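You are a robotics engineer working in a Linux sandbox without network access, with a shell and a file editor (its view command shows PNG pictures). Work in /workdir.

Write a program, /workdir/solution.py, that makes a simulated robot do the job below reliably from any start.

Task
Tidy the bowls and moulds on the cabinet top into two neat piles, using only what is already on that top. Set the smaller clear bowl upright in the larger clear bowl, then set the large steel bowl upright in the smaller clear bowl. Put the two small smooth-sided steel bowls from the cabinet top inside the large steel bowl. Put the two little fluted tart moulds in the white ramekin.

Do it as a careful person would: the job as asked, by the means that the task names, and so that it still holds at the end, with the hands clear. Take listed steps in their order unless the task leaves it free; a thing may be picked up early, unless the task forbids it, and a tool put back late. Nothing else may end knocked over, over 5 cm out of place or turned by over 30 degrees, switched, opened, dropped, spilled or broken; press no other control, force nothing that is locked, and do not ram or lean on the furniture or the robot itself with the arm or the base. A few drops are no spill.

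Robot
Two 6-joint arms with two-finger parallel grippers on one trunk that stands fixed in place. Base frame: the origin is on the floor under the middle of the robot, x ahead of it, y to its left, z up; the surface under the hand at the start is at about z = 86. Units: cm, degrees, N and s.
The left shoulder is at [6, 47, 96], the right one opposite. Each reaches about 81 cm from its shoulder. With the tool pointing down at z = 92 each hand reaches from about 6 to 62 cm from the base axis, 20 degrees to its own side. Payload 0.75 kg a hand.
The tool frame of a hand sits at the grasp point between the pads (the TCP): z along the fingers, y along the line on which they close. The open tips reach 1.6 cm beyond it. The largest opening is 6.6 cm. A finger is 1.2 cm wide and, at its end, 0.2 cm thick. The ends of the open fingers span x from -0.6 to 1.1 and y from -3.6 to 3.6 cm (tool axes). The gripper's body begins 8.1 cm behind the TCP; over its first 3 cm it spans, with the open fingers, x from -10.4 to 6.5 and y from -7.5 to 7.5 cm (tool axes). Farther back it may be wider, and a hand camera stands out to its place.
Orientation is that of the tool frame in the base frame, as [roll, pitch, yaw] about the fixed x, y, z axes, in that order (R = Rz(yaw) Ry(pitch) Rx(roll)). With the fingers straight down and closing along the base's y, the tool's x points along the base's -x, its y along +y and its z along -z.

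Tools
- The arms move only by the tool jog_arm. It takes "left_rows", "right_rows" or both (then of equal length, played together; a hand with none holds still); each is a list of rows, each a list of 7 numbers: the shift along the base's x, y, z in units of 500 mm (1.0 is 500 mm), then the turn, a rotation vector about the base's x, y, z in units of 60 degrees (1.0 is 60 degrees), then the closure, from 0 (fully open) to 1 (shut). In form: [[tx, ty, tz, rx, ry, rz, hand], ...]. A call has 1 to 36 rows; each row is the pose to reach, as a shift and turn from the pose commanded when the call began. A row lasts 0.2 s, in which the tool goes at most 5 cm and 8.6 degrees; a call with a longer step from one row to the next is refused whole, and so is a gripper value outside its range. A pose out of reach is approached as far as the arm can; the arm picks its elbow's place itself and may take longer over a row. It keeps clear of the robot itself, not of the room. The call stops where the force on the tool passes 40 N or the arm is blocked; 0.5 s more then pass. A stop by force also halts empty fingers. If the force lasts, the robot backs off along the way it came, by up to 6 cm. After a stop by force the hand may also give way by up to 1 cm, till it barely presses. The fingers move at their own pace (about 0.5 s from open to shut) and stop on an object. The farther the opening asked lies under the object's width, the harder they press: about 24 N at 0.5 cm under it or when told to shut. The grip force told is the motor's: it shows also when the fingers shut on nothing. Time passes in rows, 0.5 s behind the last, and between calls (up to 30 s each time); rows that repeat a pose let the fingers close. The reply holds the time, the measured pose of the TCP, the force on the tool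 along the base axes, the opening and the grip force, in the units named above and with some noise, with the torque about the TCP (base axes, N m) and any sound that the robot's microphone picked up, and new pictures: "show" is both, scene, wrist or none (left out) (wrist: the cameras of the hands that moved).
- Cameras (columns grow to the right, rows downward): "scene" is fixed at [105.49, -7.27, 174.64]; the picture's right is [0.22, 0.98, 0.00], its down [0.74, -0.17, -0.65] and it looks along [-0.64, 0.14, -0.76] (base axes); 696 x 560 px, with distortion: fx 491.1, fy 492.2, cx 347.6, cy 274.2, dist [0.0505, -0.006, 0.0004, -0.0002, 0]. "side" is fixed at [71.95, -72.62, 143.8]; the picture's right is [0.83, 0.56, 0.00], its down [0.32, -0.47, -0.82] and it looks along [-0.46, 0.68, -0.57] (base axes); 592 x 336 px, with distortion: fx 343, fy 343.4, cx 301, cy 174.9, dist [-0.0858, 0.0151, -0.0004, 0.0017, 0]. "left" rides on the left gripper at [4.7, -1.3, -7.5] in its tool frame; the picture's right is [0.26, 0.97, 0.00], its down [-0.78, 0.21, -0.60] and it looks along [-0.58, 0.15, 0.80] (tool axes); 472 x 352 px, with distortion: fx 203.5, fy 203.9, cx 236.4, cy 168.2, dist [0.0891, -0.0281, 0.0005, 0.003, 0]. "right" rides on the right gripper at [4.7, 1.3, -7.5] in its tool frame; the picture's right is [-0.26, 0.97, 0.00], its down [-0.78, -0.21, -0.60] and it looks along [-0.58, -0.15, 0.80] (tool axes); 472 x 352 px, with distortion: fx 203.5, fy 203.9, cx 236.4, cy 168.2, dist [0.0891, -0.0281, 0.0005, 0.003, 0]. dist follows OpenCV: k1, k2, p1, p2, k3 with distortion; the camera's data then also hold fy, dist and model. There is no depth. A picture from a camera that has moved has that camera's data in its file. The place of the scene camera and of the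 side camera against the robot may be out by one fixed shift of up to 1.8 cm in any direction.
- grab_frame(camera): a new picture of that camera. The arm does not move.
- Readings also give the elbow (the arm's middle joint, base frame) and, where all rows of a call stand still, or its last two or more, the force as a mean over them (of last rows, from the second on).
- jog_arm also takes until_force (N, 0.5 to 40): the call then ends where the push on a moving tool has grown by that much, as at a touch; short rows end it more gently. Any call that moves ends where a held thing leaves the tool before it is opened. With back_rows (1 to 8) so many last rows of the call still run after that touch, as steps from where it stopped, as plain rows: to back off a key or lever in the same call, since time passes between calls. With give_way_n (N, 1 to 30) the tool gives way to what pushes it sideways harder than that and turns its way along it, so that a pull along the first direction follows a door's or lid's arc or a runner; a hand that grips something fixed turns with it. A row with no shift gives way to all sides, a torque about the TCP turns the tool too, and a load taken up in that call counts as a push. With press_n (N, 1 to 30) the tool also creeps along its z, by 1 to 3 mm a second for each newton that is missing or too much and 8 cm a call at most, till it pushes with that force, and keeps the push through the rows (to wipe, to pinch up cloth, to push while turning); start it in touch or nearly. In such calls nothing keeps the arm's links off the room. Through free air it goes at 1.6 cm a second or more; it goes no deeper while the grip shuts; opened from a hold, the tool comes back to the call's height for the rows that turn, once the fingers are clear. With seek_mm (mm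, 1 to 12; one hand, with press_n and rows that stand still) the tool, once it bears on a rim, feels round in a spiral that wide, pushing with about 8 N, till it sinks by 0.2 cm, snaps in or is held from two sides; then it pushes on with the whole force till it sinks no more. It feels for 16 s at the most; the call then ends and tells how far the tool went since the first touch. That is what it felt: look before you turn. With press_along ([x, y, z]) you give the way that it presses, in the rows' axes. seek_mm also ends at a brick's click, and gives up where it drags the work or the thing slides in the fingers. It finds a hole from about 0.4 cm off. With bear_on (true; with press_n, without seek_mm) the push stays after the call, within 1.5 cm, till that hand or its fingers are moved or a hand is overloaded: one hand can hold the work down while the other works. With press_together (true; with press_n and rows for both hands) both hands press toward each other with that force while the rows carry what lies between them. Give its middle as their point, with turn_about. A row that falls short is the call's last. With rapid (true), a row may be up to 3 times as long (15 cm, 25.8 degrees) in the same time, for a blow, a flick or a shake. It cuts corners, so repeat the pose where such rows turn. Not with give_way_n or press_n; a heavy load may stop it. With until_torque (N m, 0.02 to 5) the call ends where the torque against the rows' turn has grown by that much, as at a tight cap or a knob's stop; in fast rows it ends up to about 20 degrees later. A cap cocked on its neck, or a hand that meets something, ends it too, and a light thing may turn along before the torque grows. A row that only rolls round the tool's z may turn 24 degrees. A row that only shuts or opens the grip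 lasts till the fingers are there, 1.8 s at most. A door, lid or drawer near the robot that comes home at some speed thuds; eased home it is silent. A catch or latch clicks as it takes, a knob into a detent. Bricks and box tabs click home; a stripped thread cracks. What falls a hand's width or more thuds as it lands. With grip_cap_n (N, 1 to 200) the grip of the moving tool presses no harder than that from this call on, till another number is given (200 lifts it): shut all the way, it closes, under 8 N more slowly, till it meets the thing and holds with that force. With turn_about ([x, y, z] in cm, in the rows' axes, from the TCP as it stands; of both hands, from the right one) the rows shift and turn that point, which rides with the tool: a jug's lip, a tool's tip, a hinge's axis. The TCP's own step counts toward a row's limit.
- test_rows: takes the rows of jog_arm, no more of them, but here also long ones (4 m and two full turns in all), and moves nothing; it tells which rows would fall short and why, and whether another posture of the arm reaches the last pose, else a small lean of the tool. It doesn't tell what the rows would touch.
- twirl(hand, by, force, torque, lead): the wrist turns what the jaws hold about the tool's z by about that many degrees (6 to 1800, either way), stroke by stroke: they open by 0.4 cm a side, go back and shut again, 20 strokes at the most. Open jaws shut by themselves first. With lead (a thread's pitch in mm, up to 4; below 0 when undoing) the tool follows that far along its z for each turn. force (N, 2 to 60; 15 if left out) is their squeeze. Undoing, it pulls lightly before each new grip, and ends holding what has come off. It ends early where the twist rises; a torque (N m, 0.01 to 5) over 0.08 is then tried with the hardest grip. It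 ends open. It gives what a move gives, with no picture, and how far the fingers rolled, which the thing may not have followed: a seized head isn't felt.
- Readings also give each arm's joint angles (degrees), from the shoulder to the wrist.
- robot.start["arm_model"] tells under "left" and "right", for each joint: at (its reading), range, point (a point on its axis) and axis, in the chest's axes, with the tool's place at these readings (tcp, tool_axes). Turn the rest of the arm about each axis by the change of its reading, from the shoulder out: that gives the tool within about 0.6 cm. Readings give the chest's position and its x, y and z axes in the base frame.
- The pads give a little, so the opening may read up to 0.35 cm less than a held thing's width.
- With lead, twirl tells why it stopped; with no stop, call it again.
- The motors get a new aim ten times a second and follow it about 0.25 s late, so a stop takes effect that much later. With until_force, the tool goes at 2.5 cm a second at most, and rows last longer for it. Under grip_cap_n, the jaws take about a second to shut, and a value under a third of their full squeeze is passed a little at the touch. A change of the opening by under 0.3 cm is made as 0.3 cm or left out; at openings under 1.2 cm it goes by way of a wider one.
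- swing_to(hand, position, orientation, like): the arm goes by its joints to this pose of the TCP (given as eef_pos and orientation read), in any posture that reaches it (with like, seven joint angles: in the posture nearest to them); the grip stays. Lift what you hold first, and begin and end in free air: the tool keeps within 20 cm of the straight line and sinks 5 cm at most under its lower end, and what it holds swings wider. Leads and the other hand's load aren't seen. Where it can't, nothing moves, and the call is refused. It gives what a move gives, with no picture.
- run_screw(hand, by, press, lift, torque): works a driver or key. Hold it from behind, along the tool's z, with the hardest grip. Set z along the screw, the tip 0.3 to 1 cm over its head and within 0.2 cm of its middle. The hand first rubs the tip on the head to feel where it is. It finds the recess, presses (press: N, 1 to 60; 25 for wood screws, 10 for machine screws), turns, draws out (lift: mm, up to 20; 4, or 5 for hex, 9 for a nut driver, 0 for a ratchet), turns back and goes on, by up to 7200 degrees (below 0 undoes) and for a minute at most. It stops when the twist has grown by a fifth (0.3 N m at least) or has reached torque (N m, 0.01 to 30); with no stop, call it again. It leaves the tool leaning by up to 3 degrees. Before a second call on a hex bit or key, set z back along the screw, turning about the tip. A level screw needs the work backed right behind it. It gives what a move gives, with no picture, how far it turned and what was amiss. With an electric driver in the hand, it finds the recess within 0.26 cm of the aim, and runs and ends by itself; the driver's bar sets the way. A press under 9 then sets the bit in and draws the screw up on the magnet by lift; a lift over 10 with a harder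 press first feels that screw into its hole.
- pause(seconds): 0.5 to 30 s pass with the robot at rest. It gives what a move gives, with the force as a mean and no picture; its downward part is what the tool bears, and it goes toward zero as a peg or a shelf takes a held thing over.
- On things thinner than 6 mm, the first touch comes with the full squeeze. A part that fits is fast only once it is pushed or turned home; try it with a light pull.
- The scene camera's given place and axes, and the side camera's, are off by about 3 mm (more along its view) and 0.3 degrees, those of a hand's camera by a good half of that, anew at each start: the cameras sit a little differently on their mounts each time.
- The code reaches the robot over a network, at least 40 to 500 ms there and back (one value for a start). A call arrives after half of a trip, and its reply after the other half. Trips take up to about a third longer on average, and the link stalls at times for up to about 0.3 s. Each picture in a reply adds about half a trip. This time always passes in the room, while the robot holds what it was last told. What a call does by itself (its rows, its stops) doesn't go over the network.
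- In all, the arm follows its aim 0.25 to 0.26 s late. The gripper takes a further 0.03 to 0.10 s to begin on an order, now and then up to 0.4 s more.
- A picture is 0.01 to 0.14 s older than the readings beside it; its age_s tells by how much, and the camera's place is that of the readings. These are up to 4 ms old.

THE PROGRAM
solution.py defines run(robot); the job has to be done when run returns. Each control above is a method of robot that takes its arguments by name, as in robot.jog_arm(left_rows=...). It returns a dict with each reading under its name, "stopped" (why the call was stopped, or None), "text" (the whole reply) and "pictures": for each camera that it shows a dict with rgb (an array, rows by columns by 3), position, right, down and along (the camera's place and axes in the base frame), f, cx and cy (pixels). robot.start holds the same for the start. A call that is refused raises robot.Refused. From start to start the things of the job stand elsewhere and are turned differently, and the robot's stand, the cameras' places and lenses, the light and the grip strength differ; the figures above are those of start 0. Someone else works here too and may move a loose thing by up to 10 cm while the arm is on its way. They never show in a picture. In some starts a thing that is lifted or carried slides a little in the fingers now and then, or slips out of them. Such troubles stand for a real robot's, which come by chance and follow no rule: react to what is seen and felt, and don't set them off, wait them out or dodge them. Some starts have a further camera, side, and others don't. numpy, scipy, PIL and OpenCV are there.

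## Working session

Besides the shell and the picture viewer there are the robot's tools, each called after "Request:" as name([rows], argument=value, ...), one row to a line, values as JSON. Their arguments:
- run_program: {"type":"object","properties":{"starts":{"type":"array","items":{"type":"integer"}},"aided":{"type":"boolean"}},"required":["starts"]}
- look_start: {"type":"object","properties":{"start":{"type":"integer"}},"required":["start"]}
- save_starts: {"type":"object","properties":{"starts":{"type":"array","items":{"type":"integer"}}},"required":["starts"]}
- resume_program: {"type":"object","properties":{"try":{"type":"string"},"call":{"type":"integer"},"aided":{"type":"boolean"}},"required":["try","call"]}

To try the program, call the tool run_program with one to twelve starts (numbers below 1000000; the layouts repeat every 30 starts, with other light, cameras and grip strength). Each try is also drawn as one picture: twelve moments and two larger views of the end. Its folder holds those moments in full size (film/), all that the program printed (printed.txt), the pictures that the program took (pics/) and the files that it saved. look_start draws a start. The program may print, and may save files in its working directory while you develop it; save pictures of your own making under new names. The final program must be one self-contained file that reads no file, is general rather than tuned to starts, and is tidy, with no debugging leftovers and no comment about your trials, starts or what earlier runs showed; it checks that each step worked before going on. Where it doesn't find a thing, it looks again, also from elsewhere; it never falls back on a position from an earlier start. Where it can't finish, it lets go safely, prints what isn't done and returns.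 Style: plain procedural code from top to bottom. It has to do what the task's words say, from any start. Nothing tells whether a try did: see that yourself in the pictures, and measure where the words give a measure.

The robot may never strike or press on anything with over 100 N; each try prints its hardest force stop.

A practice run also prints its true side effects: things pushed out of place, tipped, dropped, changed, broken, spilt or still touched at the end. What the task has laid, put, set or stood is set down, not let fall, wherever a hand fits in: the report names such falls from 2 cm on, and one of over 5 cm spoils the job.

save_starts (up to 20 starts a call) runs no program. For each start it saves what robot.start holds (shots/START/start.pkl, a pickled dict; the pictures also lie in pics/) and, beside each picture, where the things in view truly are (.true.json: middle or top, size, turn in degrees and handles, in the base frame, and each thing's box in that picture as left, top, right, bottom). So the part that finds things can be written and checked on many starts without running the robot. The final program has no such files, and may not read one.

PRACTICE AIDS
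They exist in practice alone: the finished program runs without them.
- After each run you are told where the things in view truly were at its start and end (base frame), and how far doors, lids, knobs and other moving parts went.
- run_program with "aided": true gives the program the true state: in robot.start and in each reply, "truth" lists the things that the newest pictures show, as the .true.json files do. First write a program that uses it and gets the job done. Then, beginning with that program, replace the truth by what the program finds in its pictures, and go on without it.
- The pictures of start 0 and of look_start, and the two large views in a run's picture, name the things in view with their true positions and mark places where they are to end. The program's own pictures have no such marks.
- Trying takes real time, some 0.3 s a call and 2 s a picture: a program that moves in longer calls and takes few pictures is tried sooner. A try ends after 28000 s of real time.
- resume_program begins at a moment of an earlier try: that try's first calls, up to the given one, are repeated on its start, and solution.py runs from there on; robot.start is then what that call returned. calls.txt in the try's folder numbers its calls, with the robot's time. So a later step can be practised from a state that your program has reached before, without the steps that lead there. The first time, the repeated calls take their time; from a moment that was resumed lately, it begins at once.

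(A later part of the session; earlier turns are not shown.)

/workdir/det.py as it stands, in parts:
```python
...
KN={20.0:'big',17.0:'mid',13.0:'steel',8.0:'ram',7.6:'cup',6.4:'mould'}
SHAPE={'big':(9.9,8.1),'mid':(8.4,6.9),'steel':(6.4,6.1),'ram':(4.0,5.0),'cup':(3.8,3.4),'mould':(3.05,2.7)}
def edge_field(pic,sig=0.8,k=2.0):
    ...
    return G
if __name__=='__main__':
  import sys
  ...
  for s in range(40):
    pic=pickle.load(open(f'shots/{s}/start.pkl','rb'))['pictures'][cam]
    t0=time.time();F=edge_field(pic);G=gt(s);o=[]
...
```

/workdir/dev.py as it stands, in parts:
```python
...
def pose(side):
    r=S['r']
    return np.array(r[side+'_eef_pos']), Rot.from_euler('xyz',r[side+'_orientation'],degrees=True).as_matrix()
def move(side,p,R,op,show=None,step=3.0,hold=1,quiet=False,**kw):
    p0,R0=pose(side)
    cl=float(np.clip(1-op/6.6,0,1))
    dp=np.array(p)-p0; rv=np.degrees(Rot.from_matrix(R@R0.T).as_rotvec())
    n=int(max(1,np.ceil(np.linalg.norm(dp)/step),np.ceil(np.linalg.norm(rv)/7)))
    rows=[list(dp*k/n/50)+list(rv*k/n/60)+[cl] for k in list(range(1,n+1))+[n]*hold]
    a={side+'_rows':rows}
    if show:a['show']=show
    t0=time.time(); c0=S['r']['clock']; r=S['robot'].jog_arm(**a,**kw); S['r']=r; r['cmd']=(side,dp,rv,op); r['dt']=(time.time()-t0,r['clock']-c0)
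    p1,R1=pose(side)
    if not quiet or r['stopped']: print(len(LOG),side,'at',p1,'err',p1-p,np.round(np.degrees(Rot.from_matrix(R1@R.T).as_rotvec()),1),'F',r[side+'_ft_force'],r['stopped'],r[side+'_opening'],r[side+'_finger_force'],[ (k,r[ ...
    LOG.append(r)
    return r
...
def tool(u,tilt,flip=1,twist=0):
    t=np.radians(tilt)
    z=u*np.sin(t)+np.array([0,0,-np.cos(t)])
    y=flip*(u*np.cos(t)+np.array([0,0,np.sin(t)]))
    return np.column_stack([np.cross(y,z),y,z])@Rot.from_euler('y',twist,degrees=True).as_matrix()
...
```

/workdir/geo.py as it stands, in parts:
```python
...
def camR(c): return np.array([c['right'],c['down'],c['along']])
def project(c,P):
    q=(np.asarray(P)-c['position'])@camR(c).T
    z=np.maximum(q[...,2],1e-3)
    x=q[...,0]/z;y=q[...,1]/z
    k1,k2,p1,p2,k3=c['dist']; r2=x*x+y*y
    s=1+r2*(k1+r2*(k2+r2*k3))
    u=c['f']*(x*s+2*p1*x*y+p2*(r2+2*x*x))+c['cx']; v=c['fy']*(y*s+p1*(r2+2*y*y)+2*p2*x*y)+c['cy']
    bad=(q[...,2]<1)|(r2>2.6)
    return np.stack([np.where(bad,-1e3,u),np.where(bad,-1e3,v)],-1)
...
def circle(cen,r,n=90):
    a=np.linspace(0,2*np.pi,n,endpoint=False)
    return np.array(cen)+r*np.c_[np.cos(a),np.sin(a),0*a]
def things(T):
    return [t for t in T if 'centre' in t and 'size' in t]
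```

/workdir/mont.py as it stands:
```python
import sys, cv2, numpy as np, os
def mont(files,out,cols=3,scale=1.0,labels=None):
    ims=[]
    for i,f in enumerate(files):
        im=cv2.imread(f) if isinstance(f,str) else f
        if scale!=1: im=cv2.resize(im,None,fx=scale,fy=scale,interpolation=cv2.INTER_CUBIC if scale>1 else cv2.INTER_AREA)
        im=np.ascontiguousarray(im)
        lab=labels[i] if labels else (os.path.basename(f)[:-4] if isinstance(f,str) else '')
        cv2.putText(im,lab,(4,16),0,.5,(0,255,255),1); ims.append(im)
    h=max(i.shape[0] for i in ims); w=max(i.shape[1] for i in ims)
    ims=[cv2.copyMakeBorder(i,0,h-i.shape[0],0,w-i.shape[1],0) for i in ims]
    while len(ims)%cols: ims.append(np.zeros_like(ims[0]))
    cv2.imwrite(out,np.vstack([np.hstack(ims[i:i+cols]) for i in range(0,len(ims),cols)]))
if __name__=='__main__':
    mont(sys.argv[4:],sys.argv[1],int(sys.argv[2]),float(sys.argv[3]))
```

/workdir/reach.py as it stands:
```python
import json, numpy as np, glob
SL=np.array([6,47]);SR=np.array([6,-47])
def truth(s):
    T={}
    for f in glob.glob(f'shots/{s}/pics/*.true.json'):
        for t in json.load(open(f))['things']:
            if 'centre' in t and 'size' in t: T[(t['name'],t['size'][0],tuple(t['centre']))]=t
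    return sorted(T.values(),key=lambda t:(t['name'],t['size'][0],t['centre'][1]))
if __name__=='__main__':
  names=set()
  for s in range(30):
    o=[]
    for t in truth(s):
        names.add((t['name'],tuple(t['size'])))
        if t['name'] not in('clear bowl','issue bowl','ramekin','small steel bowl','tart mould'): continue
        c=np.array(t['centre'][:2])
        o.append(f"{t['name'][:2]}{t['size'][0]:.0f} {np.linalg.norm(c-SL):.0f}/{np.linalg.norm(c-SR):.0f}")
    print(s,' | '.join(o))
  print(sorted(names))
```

```bash
cd /workdir; cat > wr.py <<'E'
from det import *
from scipy.ndimage import map_coordinates
np.set_printoptions(precision=2,suppress=True,linewidth=200)
def toolpose(r,side): return np.array(r[side+'_eef_pos']),Rot.from_euler('xyz',r[side+'_orientation'],degrees=True).as_matrix()
FING=[np.array([[x,y,z] for x in xs for y in ys]) for z,xs,ys in((1.8,(-.4,.9),(-.1,.3)),(-4.3,(-2.0,2.2),(.4,2.9)))]
KNUCK=np.array([[x,y,z] for z,xs,ys in((-4.2,(-2.0,2.4),(.4,2.9)),(-5.4,(-2.4,2.9),(.5,2.9)),(-7.3,(-2.4,2.0),(.6,2.9))) for x in xs for y in ys])
def pin(c,P):
    q=(P-c['position'])@camR(c).T
    z=np.maximum(q[:,2],.3); x=q[:,0]/z;y=q[:,1]/z
    r2=np.minimum(x*x+y*y,1.8); s=1+r2*(c['dist'][0]+r2*c['dist'][1])
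    return np.c_[c['f']*x*s+c['cx'],c['fy']*y*s+c['cy']]
def finger_mask(pic,p,R,op):
    m=np.zeros(pic['rgb'].shape[:2],np.uint8)
    for s in(-1,1):
        for part in(np.vstack(FING),KNUCK):
            P=(part+[0,op/2,0])*[1,s,1]
            cv2.fillConvexPoly(m,cv2.convexHull(pin(pic,P@R.T+p).astype(np.int32)),1)
    return cv2.dilate(m,np.ones((9,9),np.uint8))>0
def sample(F,uv):
    sh=uv.shape[:-1]; uv=uv.reshape(sh[0],-1,2).astype(np.float32)
    return cv2.remap(F,uv,None,cv2.INTER_LINEAR).reshape(*sh,-1)
def ring_resp(pic,F,P):
    uv=project(pic,P)
    t=np.roll(uv,1,-2)-np.roll(uv,-1,-2); t/=np.linalg.norm(t,axis=-1,keepdims=True)+1e-9
    T=sample(F,uv); nx,ny=t[...,1],-t[...,0]
    return (T[...,0]-T[...,2])*(nx*nx-ny*ny)+4*T[...,1]*nx*ny
def fit_cam(pic,fields,rings,p,rng):
    rings=np.array(rings); sig0=np.array([.6,.6,.6,3,3,3.])
    mu=np.zeros(6);C=np.diag(sig0**2)
    for it in range(24):
        F=fields[min(it//6,len(fields)-1)]
        X=rng.multivariate_normal(mu,C,600)
        Rm=Rot.from_rotvec(X[:,3:],degrees=True).as_matrix()
        P=np.einsum('nkmi,nij->nkmj',rings[None]-p-X[:,None,None,:3],Rm)+p
        sc=ring_resp(pic,F,P).sum((1,2))-0.5*((X/sig0)**2).sum(1)*.5
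        el=X[np.argsort(-sc)[:40]]
        d=el-mu;mu=el.mean(0);C=.4*C+.6*d.T@d/len(d)
    Rm=Rot.from_rotvec(mu[3:],degrees=True).as_matrix()
    return mu,(rings-p-mu[:3])@Rm+p,sc.max()
if __name__=='__main__':
  from mont import mont
  ims=[];lab=[]
  rng=np.random.default_rng(0)
  for run in ('005_start1','005_start2','005_start8','003_start0'):
    L=pickle.load(open(f'runs/{run}/log.pkl','rb'))
    TT={(t['size'][0],tuple(t['centre'])) for r in L for t in things(r['truth']) if t['size'][0] in KN}
    for i,r in enumerate(L):
      for side in('left','right'):
        if side not in r['pictures'] or (i==0 and side=='left'): continue
        pic=r['pictures'][side];p,R=toolpose(r,side)
        m=finger_mask(pic,p,R,r[side+'_opening'])
        F=edge_field(pic,1.0);F[m]=0
        fields=[cv2.GaussianBlur(F,(0,0),s) for s in(4,2.5,1.5,.8)]
        rings=[circle([c[0],c[1],86+SHAPE[KN[k]][1]],SHAPE[KN[k]][0],60) for k,c in TT if np.linalg.norm(np.array(c[:2])-p[:2])<28]
        mu,P,sc=fit_cam(pic,fields,rings,p,rng)
        print(run,i,side,'p',p,'dp',mu[:3],'rot',mu[3:],'tool',R.T@mu[3:],round(sc))
        im=pic['rgb'][:,:,::-1].copy()
        cv2.drawContours(im,cv2.findContours(m.astype(np.uint8),0,1)[0],-1,(255,0,0))
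        for u in project(pic,P).reshape(-1,2): cv2.circle(im,(int(u[0]+.5),int(u[1]+.5)),1,(0,255,0),-1)
        ims.append(im);lab.append(f'{run} {i}')
  mont(ims[:16],'v/a.png',4,1,lab)
E
python3 wr.py
```

```text
005_start1 0 right p [ 30.98 -17.16 110.71] dp [-1.04 -1.07 -0.12] rot [ 3.82 -2.67 -2.78] tool [-3.83 -2.66  2.78] 81
005_start1 2 right p [ 34.3  -43.53  95.67] dp [ 0.33  0.31 -0.48] rot [-0.98 -0.54 -0.55] tool [-0.42 -1.16  0.14] 37
005_start1 5 right p [ 37.24 -20.69  98.49] dp [ 0.07  0.45 -0.37] rot [-0.85  1.53 -4.13] tool [ 1.72 -0.08  4.14] 55
005_start1 8 right p [ 57.45 -31.94  98.81] dp [-0.79 -0.31  0.83] rot [-1.32 -6.22  0.05] tool [-5.6  -2.69 -1.37] 23
005_start1 12 left p [47.44 17.23 96.41] dp [-0.52  0.74  0.91] rot [ 3.7  -7.49 -5.45] tool [ 3.95 -6.24  6.71] 43
005_start1 15 left p [58.96 22.68 99.21] dp [-0.11 -0.01  0.01] rot [0.64 5.21 0.78] tool [-4.99  1.11 -1.42] 14
005_start1 18 left p [ 48.11   5.51 101.7 ] dp [ 0.29  1.25 -0.17] rot [ 3.84  1.15 -4.52] tool [-3.51  1.16  4.77] 43
005_start1 20 left p [ 47.19   6.24 102.31] dp [-0.32  0.48  1.19] rot [ 9.15  0.12 -3.74] tool [-6.52 -3.4   6.61] 39
005_start2 0 right p [ 28.2   -6.91 110.59] dp [ 0.64 -0.18 -0.53] rot [-2.43  3.03 -2.69] tool [2.41 3.07 2.66] 78
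005_start2 2 right p [ 40.7  -22.53  96.44] dp [ 0.1  -0.8  -0.42] rot [ 2.09  2.6  -0.89] tool [0.94 2.63 2.03] 46
005_start2 5 right p [36.2  -9.91 98.44] dp [ 0.58 -0.38 -0.32] rot [-2.12  4.43 -1.26] tool [4.44 1.96 1.46] 63
005_start2 8 right p [ 51.04 -19.64 100.13] dp [-0.09 -0.4  -0.49] rot [ 0.8   2.48 -2.5 ] tool [1.69 0.61 3.13] 62
005_start2 12 left p [32.34 38.87 96.79] dp [-0.51  0.05  1.89] rot [ 4.34 -3.13 -0.76] tool [ 1.75 -4.81  1.73] 39
005_start2 15 left p [51.21 40.02 99.43] dp [0.43 0.29 0.43] rot [ 2.05  4.44 -4.99] tool [-4.71  0.92  5.08] 22
005_start2 18 left p [ 52.93  17.76 100.05] dp [0.15 0.54 0.67] rot [-1.77 -3.43 -3.04] tool [3.84 1.51 2.66] 34
005_start2 20 left p [ 51.68  18.57 102.93] dp [0.34 0.81 0.2 ] rot [-2.99 -2.71 -2.52] tool [3.89 2.3  1.5 ] 31
005_start8 0 right p [ 26.81 -11.1  110.74] dp [ 0.6  -0.52  0.34] rot [-0.37 -0.19  1.8 ] tool [ 0.38 -0.21 -1.8 ] 125
005_start8 2 right p [ 29.77 -35.69  95.86] dp [ 0.07 -0.05 -0.16] rot [-2.45  0.68  1.72] tool [ 1.65 -1.17 -2.32] 34
005_start8 5 right p [ 43.98 -18.15  98.14] dp [ 0.38 -0.33 -0.46] rot [-0.67  0.56  3.1 ] tool [ 0.85  0.1  -3.1 ] 56
005_start8 8 right p [ 57.82 -21.24  98.64] dp [0.22 0.11 0.31] rot [-1.7   2.06  1.95] tool [ 2.6   0.29 -2.02] 32
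005_start8 12 left p [32.91 30.73 96.93] dp [ 0.24 -0.35  1.6 ] rot [-0.69 -2.21 -0.94] tool [ 2.25 -0.38  1.03] 41
005_start8 15 left p [51.95 32.46 99.58] dp [0.32 0.4  0.13] rot [-3.17  2.85  0.3 ] tool [-1.79  3.37 -1.93] 16
005_start8 18 left p [ 46.64  13.46 100.09] dp [-0.3  -0.39  0.29] rot [-2.36 -0.    2.54] tool [ 1.52  0.03 -3.11] 40
005_start8 20 left p [ 45.52  14.31 103.16] dp [ 0.61 -0.64  0.92] rot [0.02 5.6  2.39] tool [-4.33  1.64 -3.95] 50
003_start0 0 right p [ 30.16 -19.65 107.36] dp [ 0.49  0.04 -0.26] rot [-1.31 -0.48 -0.89] tool [ 1.29 -0.46  0.91] 149
003_start0 1 right p [ 30.02 -20.03 108.01] dp [ 0.43  0.27 -0.34] rot [-1.66 -0.66 -1.12] tool [ 1.66 -0.66  1.12] 133
003_start0 2 right p [ 30.03 -20.13 108.  ] dp [ 0.52 -0.11 -0.21] rot [-0.83 -0.15 -1.05] tool [ 0.84 -0.15  1.05] 116
003_start0 3 right p [ 35.68 -37.17  96.14] dp [ 0.02 -0.12 -0.22] rot [-1.11 -0.99  0.57] tool [ 1.1  -0.98 -0.61] 64
003_start0 7 right p [ 35.94 -20.05  97.91] dp [ 0.13  0.01 -0.1 ] rot [-1.11 -0.76 -0.72] tool [ 1.11 -0.75  0.73] 110
003_start0 8 right p [36.32 -7.13 96.91] dp [ 0.02 -0.11 -0.29] rot [-0.69 -2.03 -0.29] tool [ 0.68 -2.03  0.29] 94
003_start0 9 right p [ 43.99 -30.42  99.05] dp [-0.23  0.02 -0.09] rot [-0.66 -1.21  0.78] tool [-0.9  -0.76 -1.07] 44
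003_start0 10 right p [ 43.73 -14.88 102.86] dp [-0.18 -0.21  0.18] rot [ 0.53 -0.09 -1.96] tool [-0.41 -0.71  1.86] 63
003_start0 12 left p [ 35.71  40.11 110.08] dp [-0.5   1.    0.98] rot [-3.8  -2.58 -1.3 ] tool [ 3.79 -2.6   1.28] 45
003_start0 13 left p [39.91 26.2  96.06] dp [-0.23 -0.53  1.61] rot [ 1.38  0.53 -0.15] tool [-1.38  0.53  0.16] 78
003_start0 14 left p [45.29 18.92 99.62] dp [-0.54 -0.31  0.44] rot [-1.79 -0.58  0.59] tool [ 1.49  0.8  -1.02] 53
```

View /workdir/v/a.png

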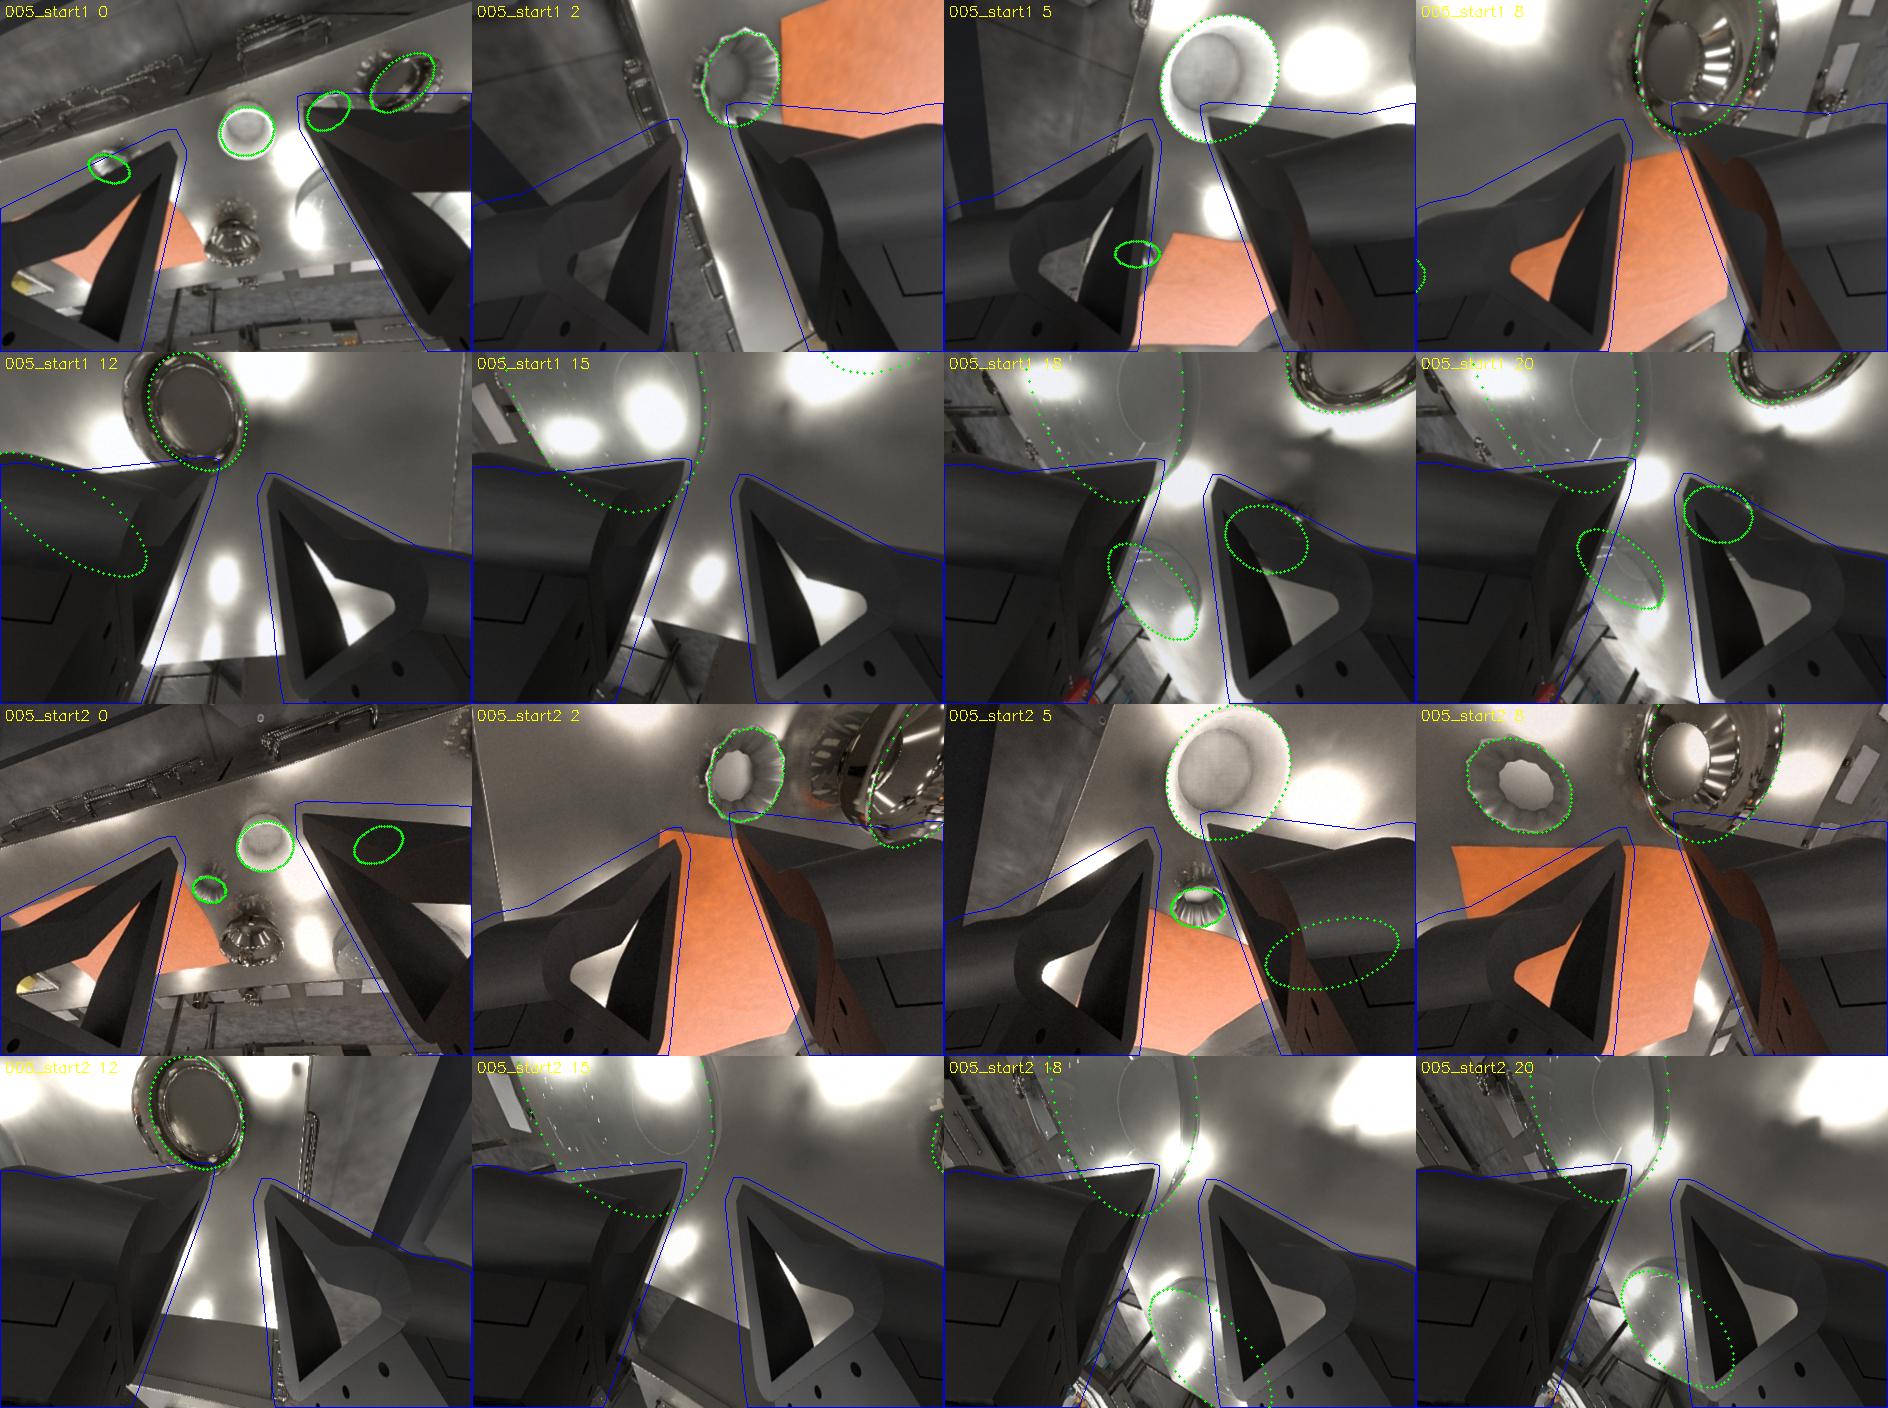

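```bash
cd /workdir; cat > shift.py <<'E'
from wr import *
rng=np.random.default_rng(0)
out={}
for s in range(40):
    S=pickle.load(open(f'shots/{s}/start.pkl','rb'));G=gt(s);o=[]
    for cam in('scene','side'):
        pic=S['pictures'][cam]
        F=edge_field(pic,.7)
        rings=np.array([circle([c[0],c[1],86+SHAPE[k][1]],SHAPE[k][0],60) for k in G for c in G[k]])
        mu=np.zeros(4);C=np.diag([1,1,1,.2])**2
        fields=[cv2.GaussianBlur(F,(0,0),x) for x in(2,1,.3)]
        c0=np.array([50,0,90.])
        for it in range(18):
            X=rng.multivariate_normal(mu,C,1500 if it<2 else 200)
            Rm=Rot.from_rotvec(X[:,3:]*[0,0,1],degrees=True).as_matrix()
            P=np.einsum('kmi,nji->nkmj',rings-c0,Rm)+c0+X[:,None,None,:3]
            sc=ring_resp(pic,fields[it//6],P).sum((1,2))-(X[:,3]/.3)**2
            el=X[np.argsort(-sc)[:20]];d=el-mu;mu=el.mean(0);C=.3*C+.7*d.T@d/len(d)
        o.append(mu); out[s,cam]=mu
    print(s,o[0],o[1],(o[0]-o[1])[:3])
pickle.dump(out,open('shifts.pkl','wb'))
E
python3 shift.py
```

```text
0 [-0.33 -1.05  0.92  0.16] [-0.71 -0.27  0.64  0.06] [ 0.38 -0.78  0.29]
1 [-0.39  1.5   0.86  0.43] [-1.19 -0.13  0.62 -0.12] [0.8  1.63 0.24]
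2 [ 0.59 -0.29  0.92 -0.05] [1.11 0.02 0.56 0.08] [-0.52 -0.31  0.36]
3 [ 0.15  0.76  0.76 -0.15] [-0.3   0.79  0.52 -0.03] [ 0.45 -0.03  0.24]
4 [ 0.45  0.49  1.03 -0.18] [-0.05  0.77  0.41  0.05] [ 0.5  -0.28  0.61]
5 [-0.82  0.66  0.24 -0.27] [-0.31 -0.75  0.77  0.27] [-0.52  1.42 -0.54]
6 [0.38 0.08 0.17 0.02] [1.1  0.23 0.61 0.09] [-0.72 -0.15 -0.44]
7 [-1.11 -0.63  0.55 -0.07] [-0.62  0.03  0.34 -0.27] [-0.49 -0.66  0.21]
8 [-0.62 -0.02 -0.21  0.36] [-0.63 -0.64 -0.11 -0.09] [ 0.01  0.62 -0.1 ]
9 [-0.01  0.82  1.85 -0.08] [-0.31  0.98 -0.36  0.11] [ 0.3  -0.17  2.2 ]
10 [-0.55 -0.36 -0.22 -0.02] [ 0.66 -0.85  1.75  0.34] [-1.21  0.49 -1.98]
11 [ 1.45 -0.58  0.99 -0.21] [-0.08 -0.88  0.53  0.22] [1.54 0.3  0.45]
12 [ 0.53  0.67 -0.01 -0.09] [-0.1   0.59  0.3   0.41] [ 0.62  0.08 -0.31]
13 [0.59 0.73 0.2  0.21] [0.78 0.59 0.12 0.24] [-0.19  0.14  0.08]
14 [-0.15 -1.11  1.42 -0.09] [ 0.03 -0.51  0.66 -0.01] [-0.19 -0.6   0.77]
15 [0.02 0.31 0.43 0.22] [-0.3  -0.22  0.68 -0.06] [ 0.32  0.53 -0.24]
16 [-0.31  1.23  0.42 -0.22] [-0.45  0.6   0.74  0.15] [ 0.14  0.63 -0.31]
17 [-0.57 -0.32  1.71  0.01] [-0.03 -0.65  1.12  0.07] [-0.54  0.33  0.59]
18 [-0.28  0.41  0.46 -0.2 ] [1.07 0.49 1.7  0.31] [-1.35 -0.08 -1.24]
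19 [-0.17 -0.68  1.08 -0.13] [ 1.12 -1.06  0.69  0.23] [-1.29  0.38  0.39]
20 [ 1.12 -0.86  1.36 -0.03] [ 0.45 -0.87  0.73 -0.08] [0.67 0.   0.63]
21 [-0.95 -0.46  0.4   0.54] [-1.27 -0.17  0.56  0.13] [ 0.32 -0.29 -0.16]
22 [ 0.19  0.31  0.79 -0.25] [ 0.55  0.22  0.9  -0.03] [-0.36  0.1  -0.11]
23 [-0.11 -0.8  -0.25 -0.13] [ 1.   -0.87  0.94  0.27] [-1.11  0.07 -1.19]
24 [0.02 0.19 0.82 0.13] [-0.14  0.52  0.58  0.24] [ 0.15 -0.33  0.24]
25 [0.48 0.77 0.68 0.15] [ 0.68 -0.32  0.66  0.29] [-0.2   1.09  0.02]
26 [-0.77  0.4   0.17 -0.12] [-0.71 -0.62  0.72  0.27] [-0.05  1.02 -0.55]
27 [-0.21 -1.28  0.35 -0.02] [-0.81 -0.91  0.69 -0.1 ] [ 0.6  -0.37 -0.34]
28 [-1.13 -0.25  0.94 -0.07] [ 0.13 -0.21  0.49  0.38] [-1.25 -0.04  0.45]
29 [ 0.96  0.31  0.41 -0.27] [0.28 0.17 0.36 0.1 ] [0.69 0.14 0.05]
30 [0.53 0.5  0.79 0.02] [1.05 0.82 0.52 0.02] [-0.52 -0.32  0.27]
31 [ 0.32 -0.68  1.01  0.06] [ 0.46 -0.27  0.05 -0.08] [-0.13 -0.41  0.96]
32 [-0.52 -0.26  0.86 -0.03] [-0.5  -0.82 -0.07  0.05] [-0.02  0.56  0.94]
33 [-0.42 -1.15  1.15 -0.17] [ 0.05 -1.24  1.25 -0.16] [-0.48  0.08 -0.1 ]
34 [ 0.53 -0.32  0.65 -0.46] [ 0.7  -1.05  0.59 -0.08] [-0.17  0.73  0.06]
35 [-0.72  1.06 -0.18 -0.16] [-0.52  0.12  0.63  0.1 ] [-0.2   0.94 -0.82]
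36 [-1.38 -0.23  0.84 -0.07] [ 0.32 -1.15  1.    0.27] [-1.7   0.93 -0.16]
37 [-0.91  0.22  0.8  -0.07] [-1.42  0.22  0.53  0.33] [ 0.51 -0.    0.27]
38 [0.99 0.49 0.24 0.3 ] [-0.01  0.39 -0.31 -0.11] [1.   0.1  0.56]
39 [-1.09  0.32  0.27 -0.04] [-0.65 -1.39  1.33  0.16] [-0.44  1.71 -1.06]
```

```bash
cd /workdir; cat > prof.py <<'E'
from wr import *
from mont import mont
PROF={'big':[(4.6,0),(7.2,1.9),(8.9,4.4),(9.7,6.6),(10,8.1)],
'mid':[(3.9,0),(6.1,1.6),(7.55,3.75),(8.25,5.6),(8.5,6.9)],
'steel':[(3.3,0),(5.2,1.7),(6.0,3.6),(6.5,6.1)],
'ram':[(3.5,0),(4.1,5.0)],'cup':[(3.0,0),(3.9,3.4)],'mould':[(1.85,0),(3.15,2.7)]}
if __name__=='__main__':
  ims=[];lab=[]
  for s,cam in((9,'side'),(2,'side'),(21,'scene'),(7,'side')):
    pic=pickle.load(open(f'shots/{s}/start.pkl','rb'))['pictures'][cam];G=gt(s)
    F=edge_field(pic,.7)
    for k in PROF:
        c=G[k][-1]; pr=np.array(PROF[k])
        base=circle([c[0],c[1],86+pr[-1,1]],pr[-1,0]-.08,60)
        sh=pickle.load(open('shifts.pkl','rb'))[s,cam][:3]
        d=np.array([[a,b,0] for a in np.arange(-1.5,1.5,.08) for b in np.arange(-1.5,1.5,.08)])+sh
        d=d[ring_resp(pic,F,base[None]+d[:,None]).sum(1).argmax()]
        uv=[project(pic,circle([c[0],c[1],86+z],r,60)+d) for r,z in pr]
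        a=np.vstack(uv);m=(a.min(0)+a.max(0))/2;w=np.ptp(a,axis=0).max()*.62;sc=155/w
        A=np.array([[sc,0,155-sc*m[0]],[0,sc,155-sc*m[1]]])
        im=cv2.warpAffine(pic['rgb'][:,:,::-1],A,(310,310),flags=cv2.INTER_CUBIC)
        im=cv2.normalize(im,None,0,330 if k in('big','mid') else 255,cv2.NORM_MINMAX)
        for u in uv:
            for x in (u@A[:,:2].T+A[:,2])[::2]: cv2.circle(im,(int(x[0]+.5),int(x[1]+.5)),1,(0,255,0),-1)
        ims.append(im);lab.append(f'{s} {k}')
  mont(ims,'v/a.png',6,1,lab)
E
python3 prof.py
```

```text
(no output)
```

View /workdir/v/a.png

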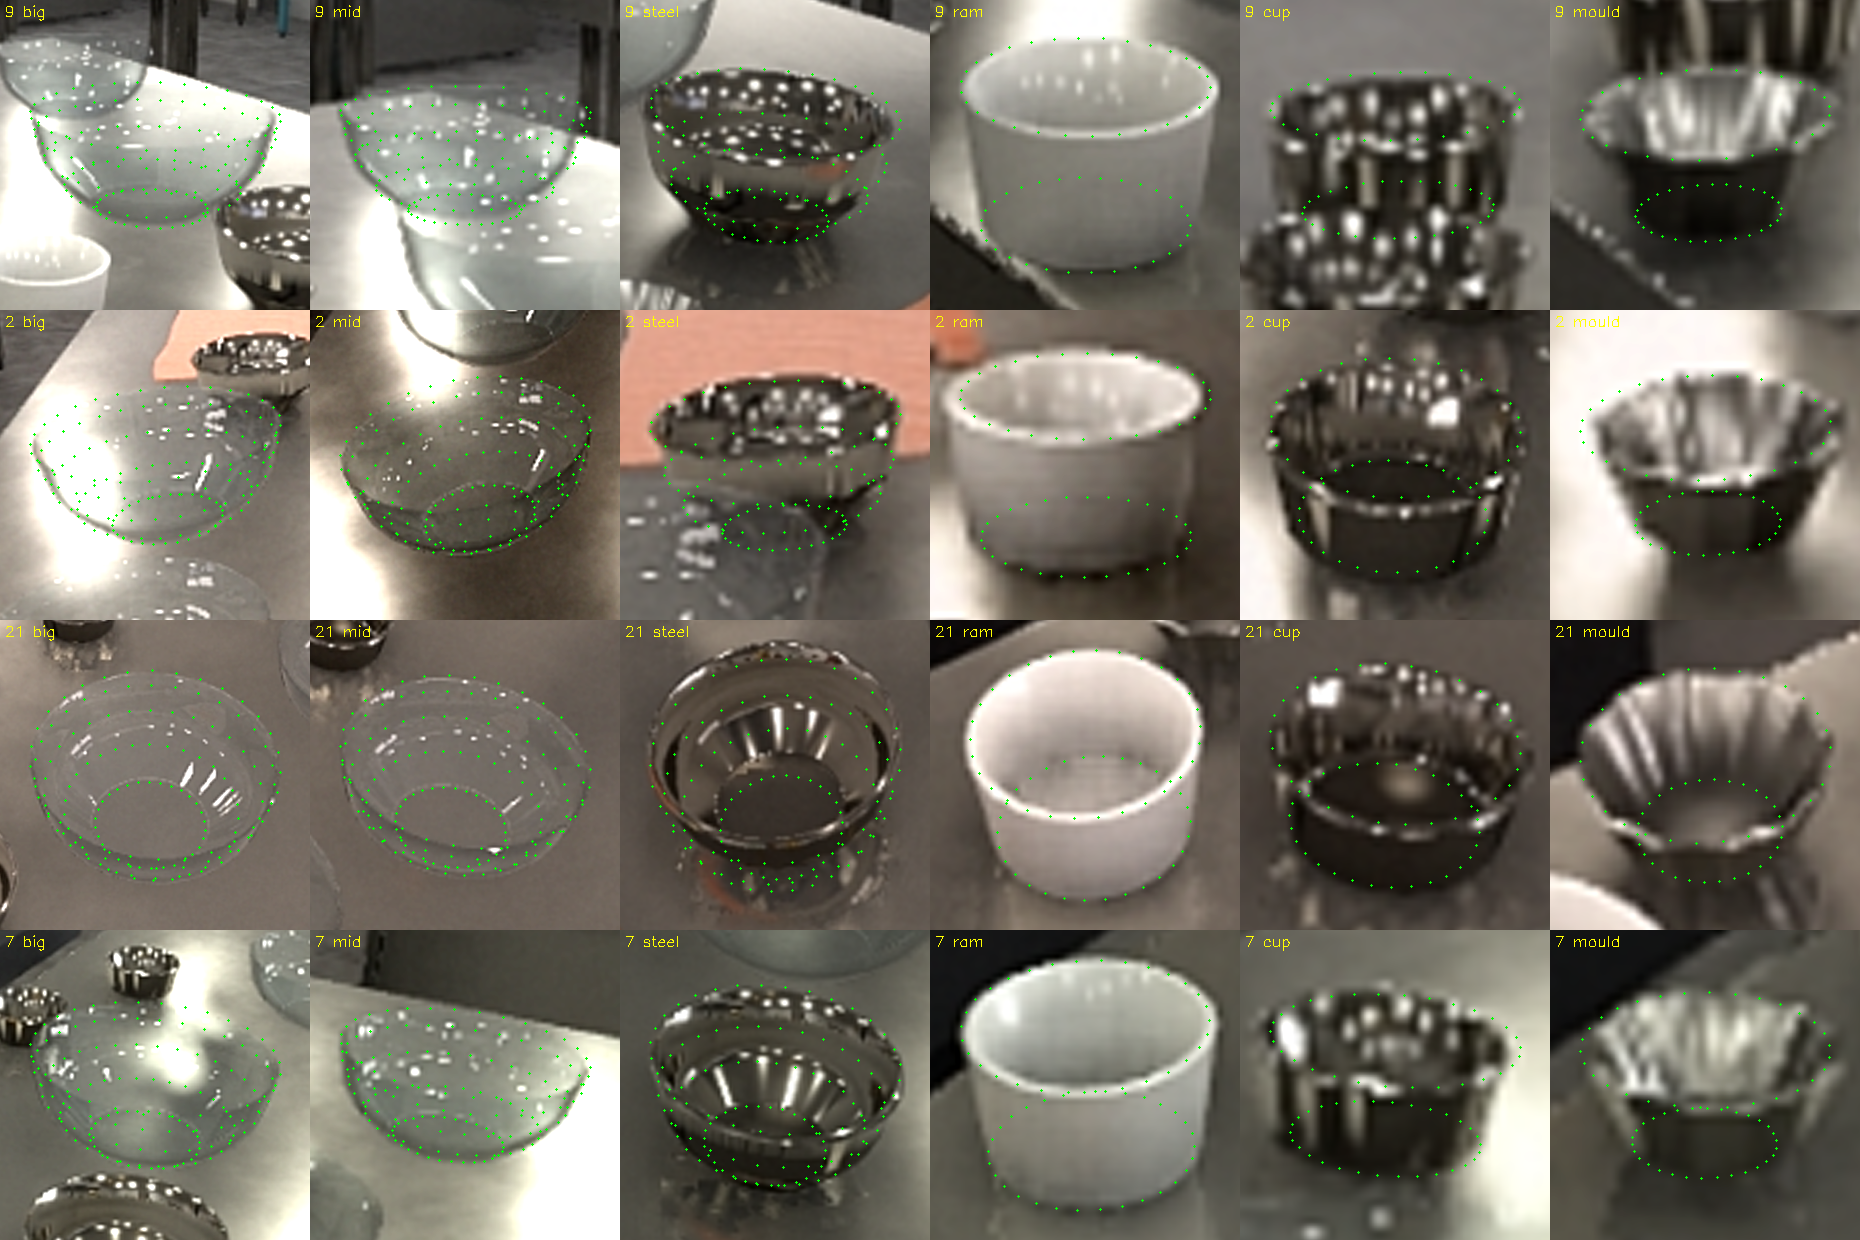

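```bash
cd /workdir; python3 - <<'E'
import sys; sys.path.insert(0,'/workdir')
from wr import *
from dev import tool
L=pickle.load(open('runs/003_start0/log.pkl','rb'))
r=L[0];side='right';p,R=toolpose(r,side);c=dict(r['pictures'][side])
c['position']=R.T@(c['position']-p)
for k in('right','down','along'): c[k]=R.T@c[k]
u=np.array([1.,0,0])
for k,tilt,depth,op in(('mid',12,2.2,4),('steel',8,2.2,4),('cup',6,1.6,3),('mould',20,1.5,2.6),('cup',6,1.6,5),):
  rad,h=SHAPE[k]
  for flip in(1,-1):
    o=[]
    for back,dx in((0,0),(4,0),(6,0),(8,0),(6,1.5),(8,2),(11,2)):
        Rt=tool(u,tilt,flip); g=-u*rad+Rt[:,2]*(depth-1.6-back)+Rt[:,0]*dx
        m=finger_mask(c,np.zeros(3),np.eye(3),op if back else .2)
        uv=project(c,(circle([0,0,0],rad)-g)@Rt).astype(int)
        ok=(uv[:,0]>3)&(uv[:,0]<468)&(uv[:,1]>3)&(uv[:,1]<348)
        ok[ok]=~m[uv[ok,1],uv[ok,0]]
        o.append(round(ok.mean(),2))
    print(k,op,flip,np.array(o))
E
```

```text
mid 4 1 [0.06 0.22 0.27 0.33 0.3  0.4  0.42]
mid 4 -1 [0.11 0.43 0.58 0.61 0.77 0.78 0.79]
steel 4 1 [0.09 0.32 0.41 0.41 0.48 0.52 0.56]
steel 4 -1 [0.21 0.76 0.77 0.78 0.76 0.77 0.79]
cup 3 1 [0.48 0.71 0.73 0.77 0.68 0.69 0.71]
cup 3 -1 [0.46 0.73 0.76 0.79 0.73 0.74 0.79]
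mould 2.6 1 [0.48 0.72 0.74 0.79 0.69 0.69 0.72]
mould 2.6 -1 [0.42 0.76 0.79 0.86 0.74 0.76 0.84]
cup 5 1 [0.48 0.76 0.79 0.81 0.73 0.76 0.78]
cup 5 -1 [0.46 0.8  0.82 0.86 0.79 0.8  0.84]
```

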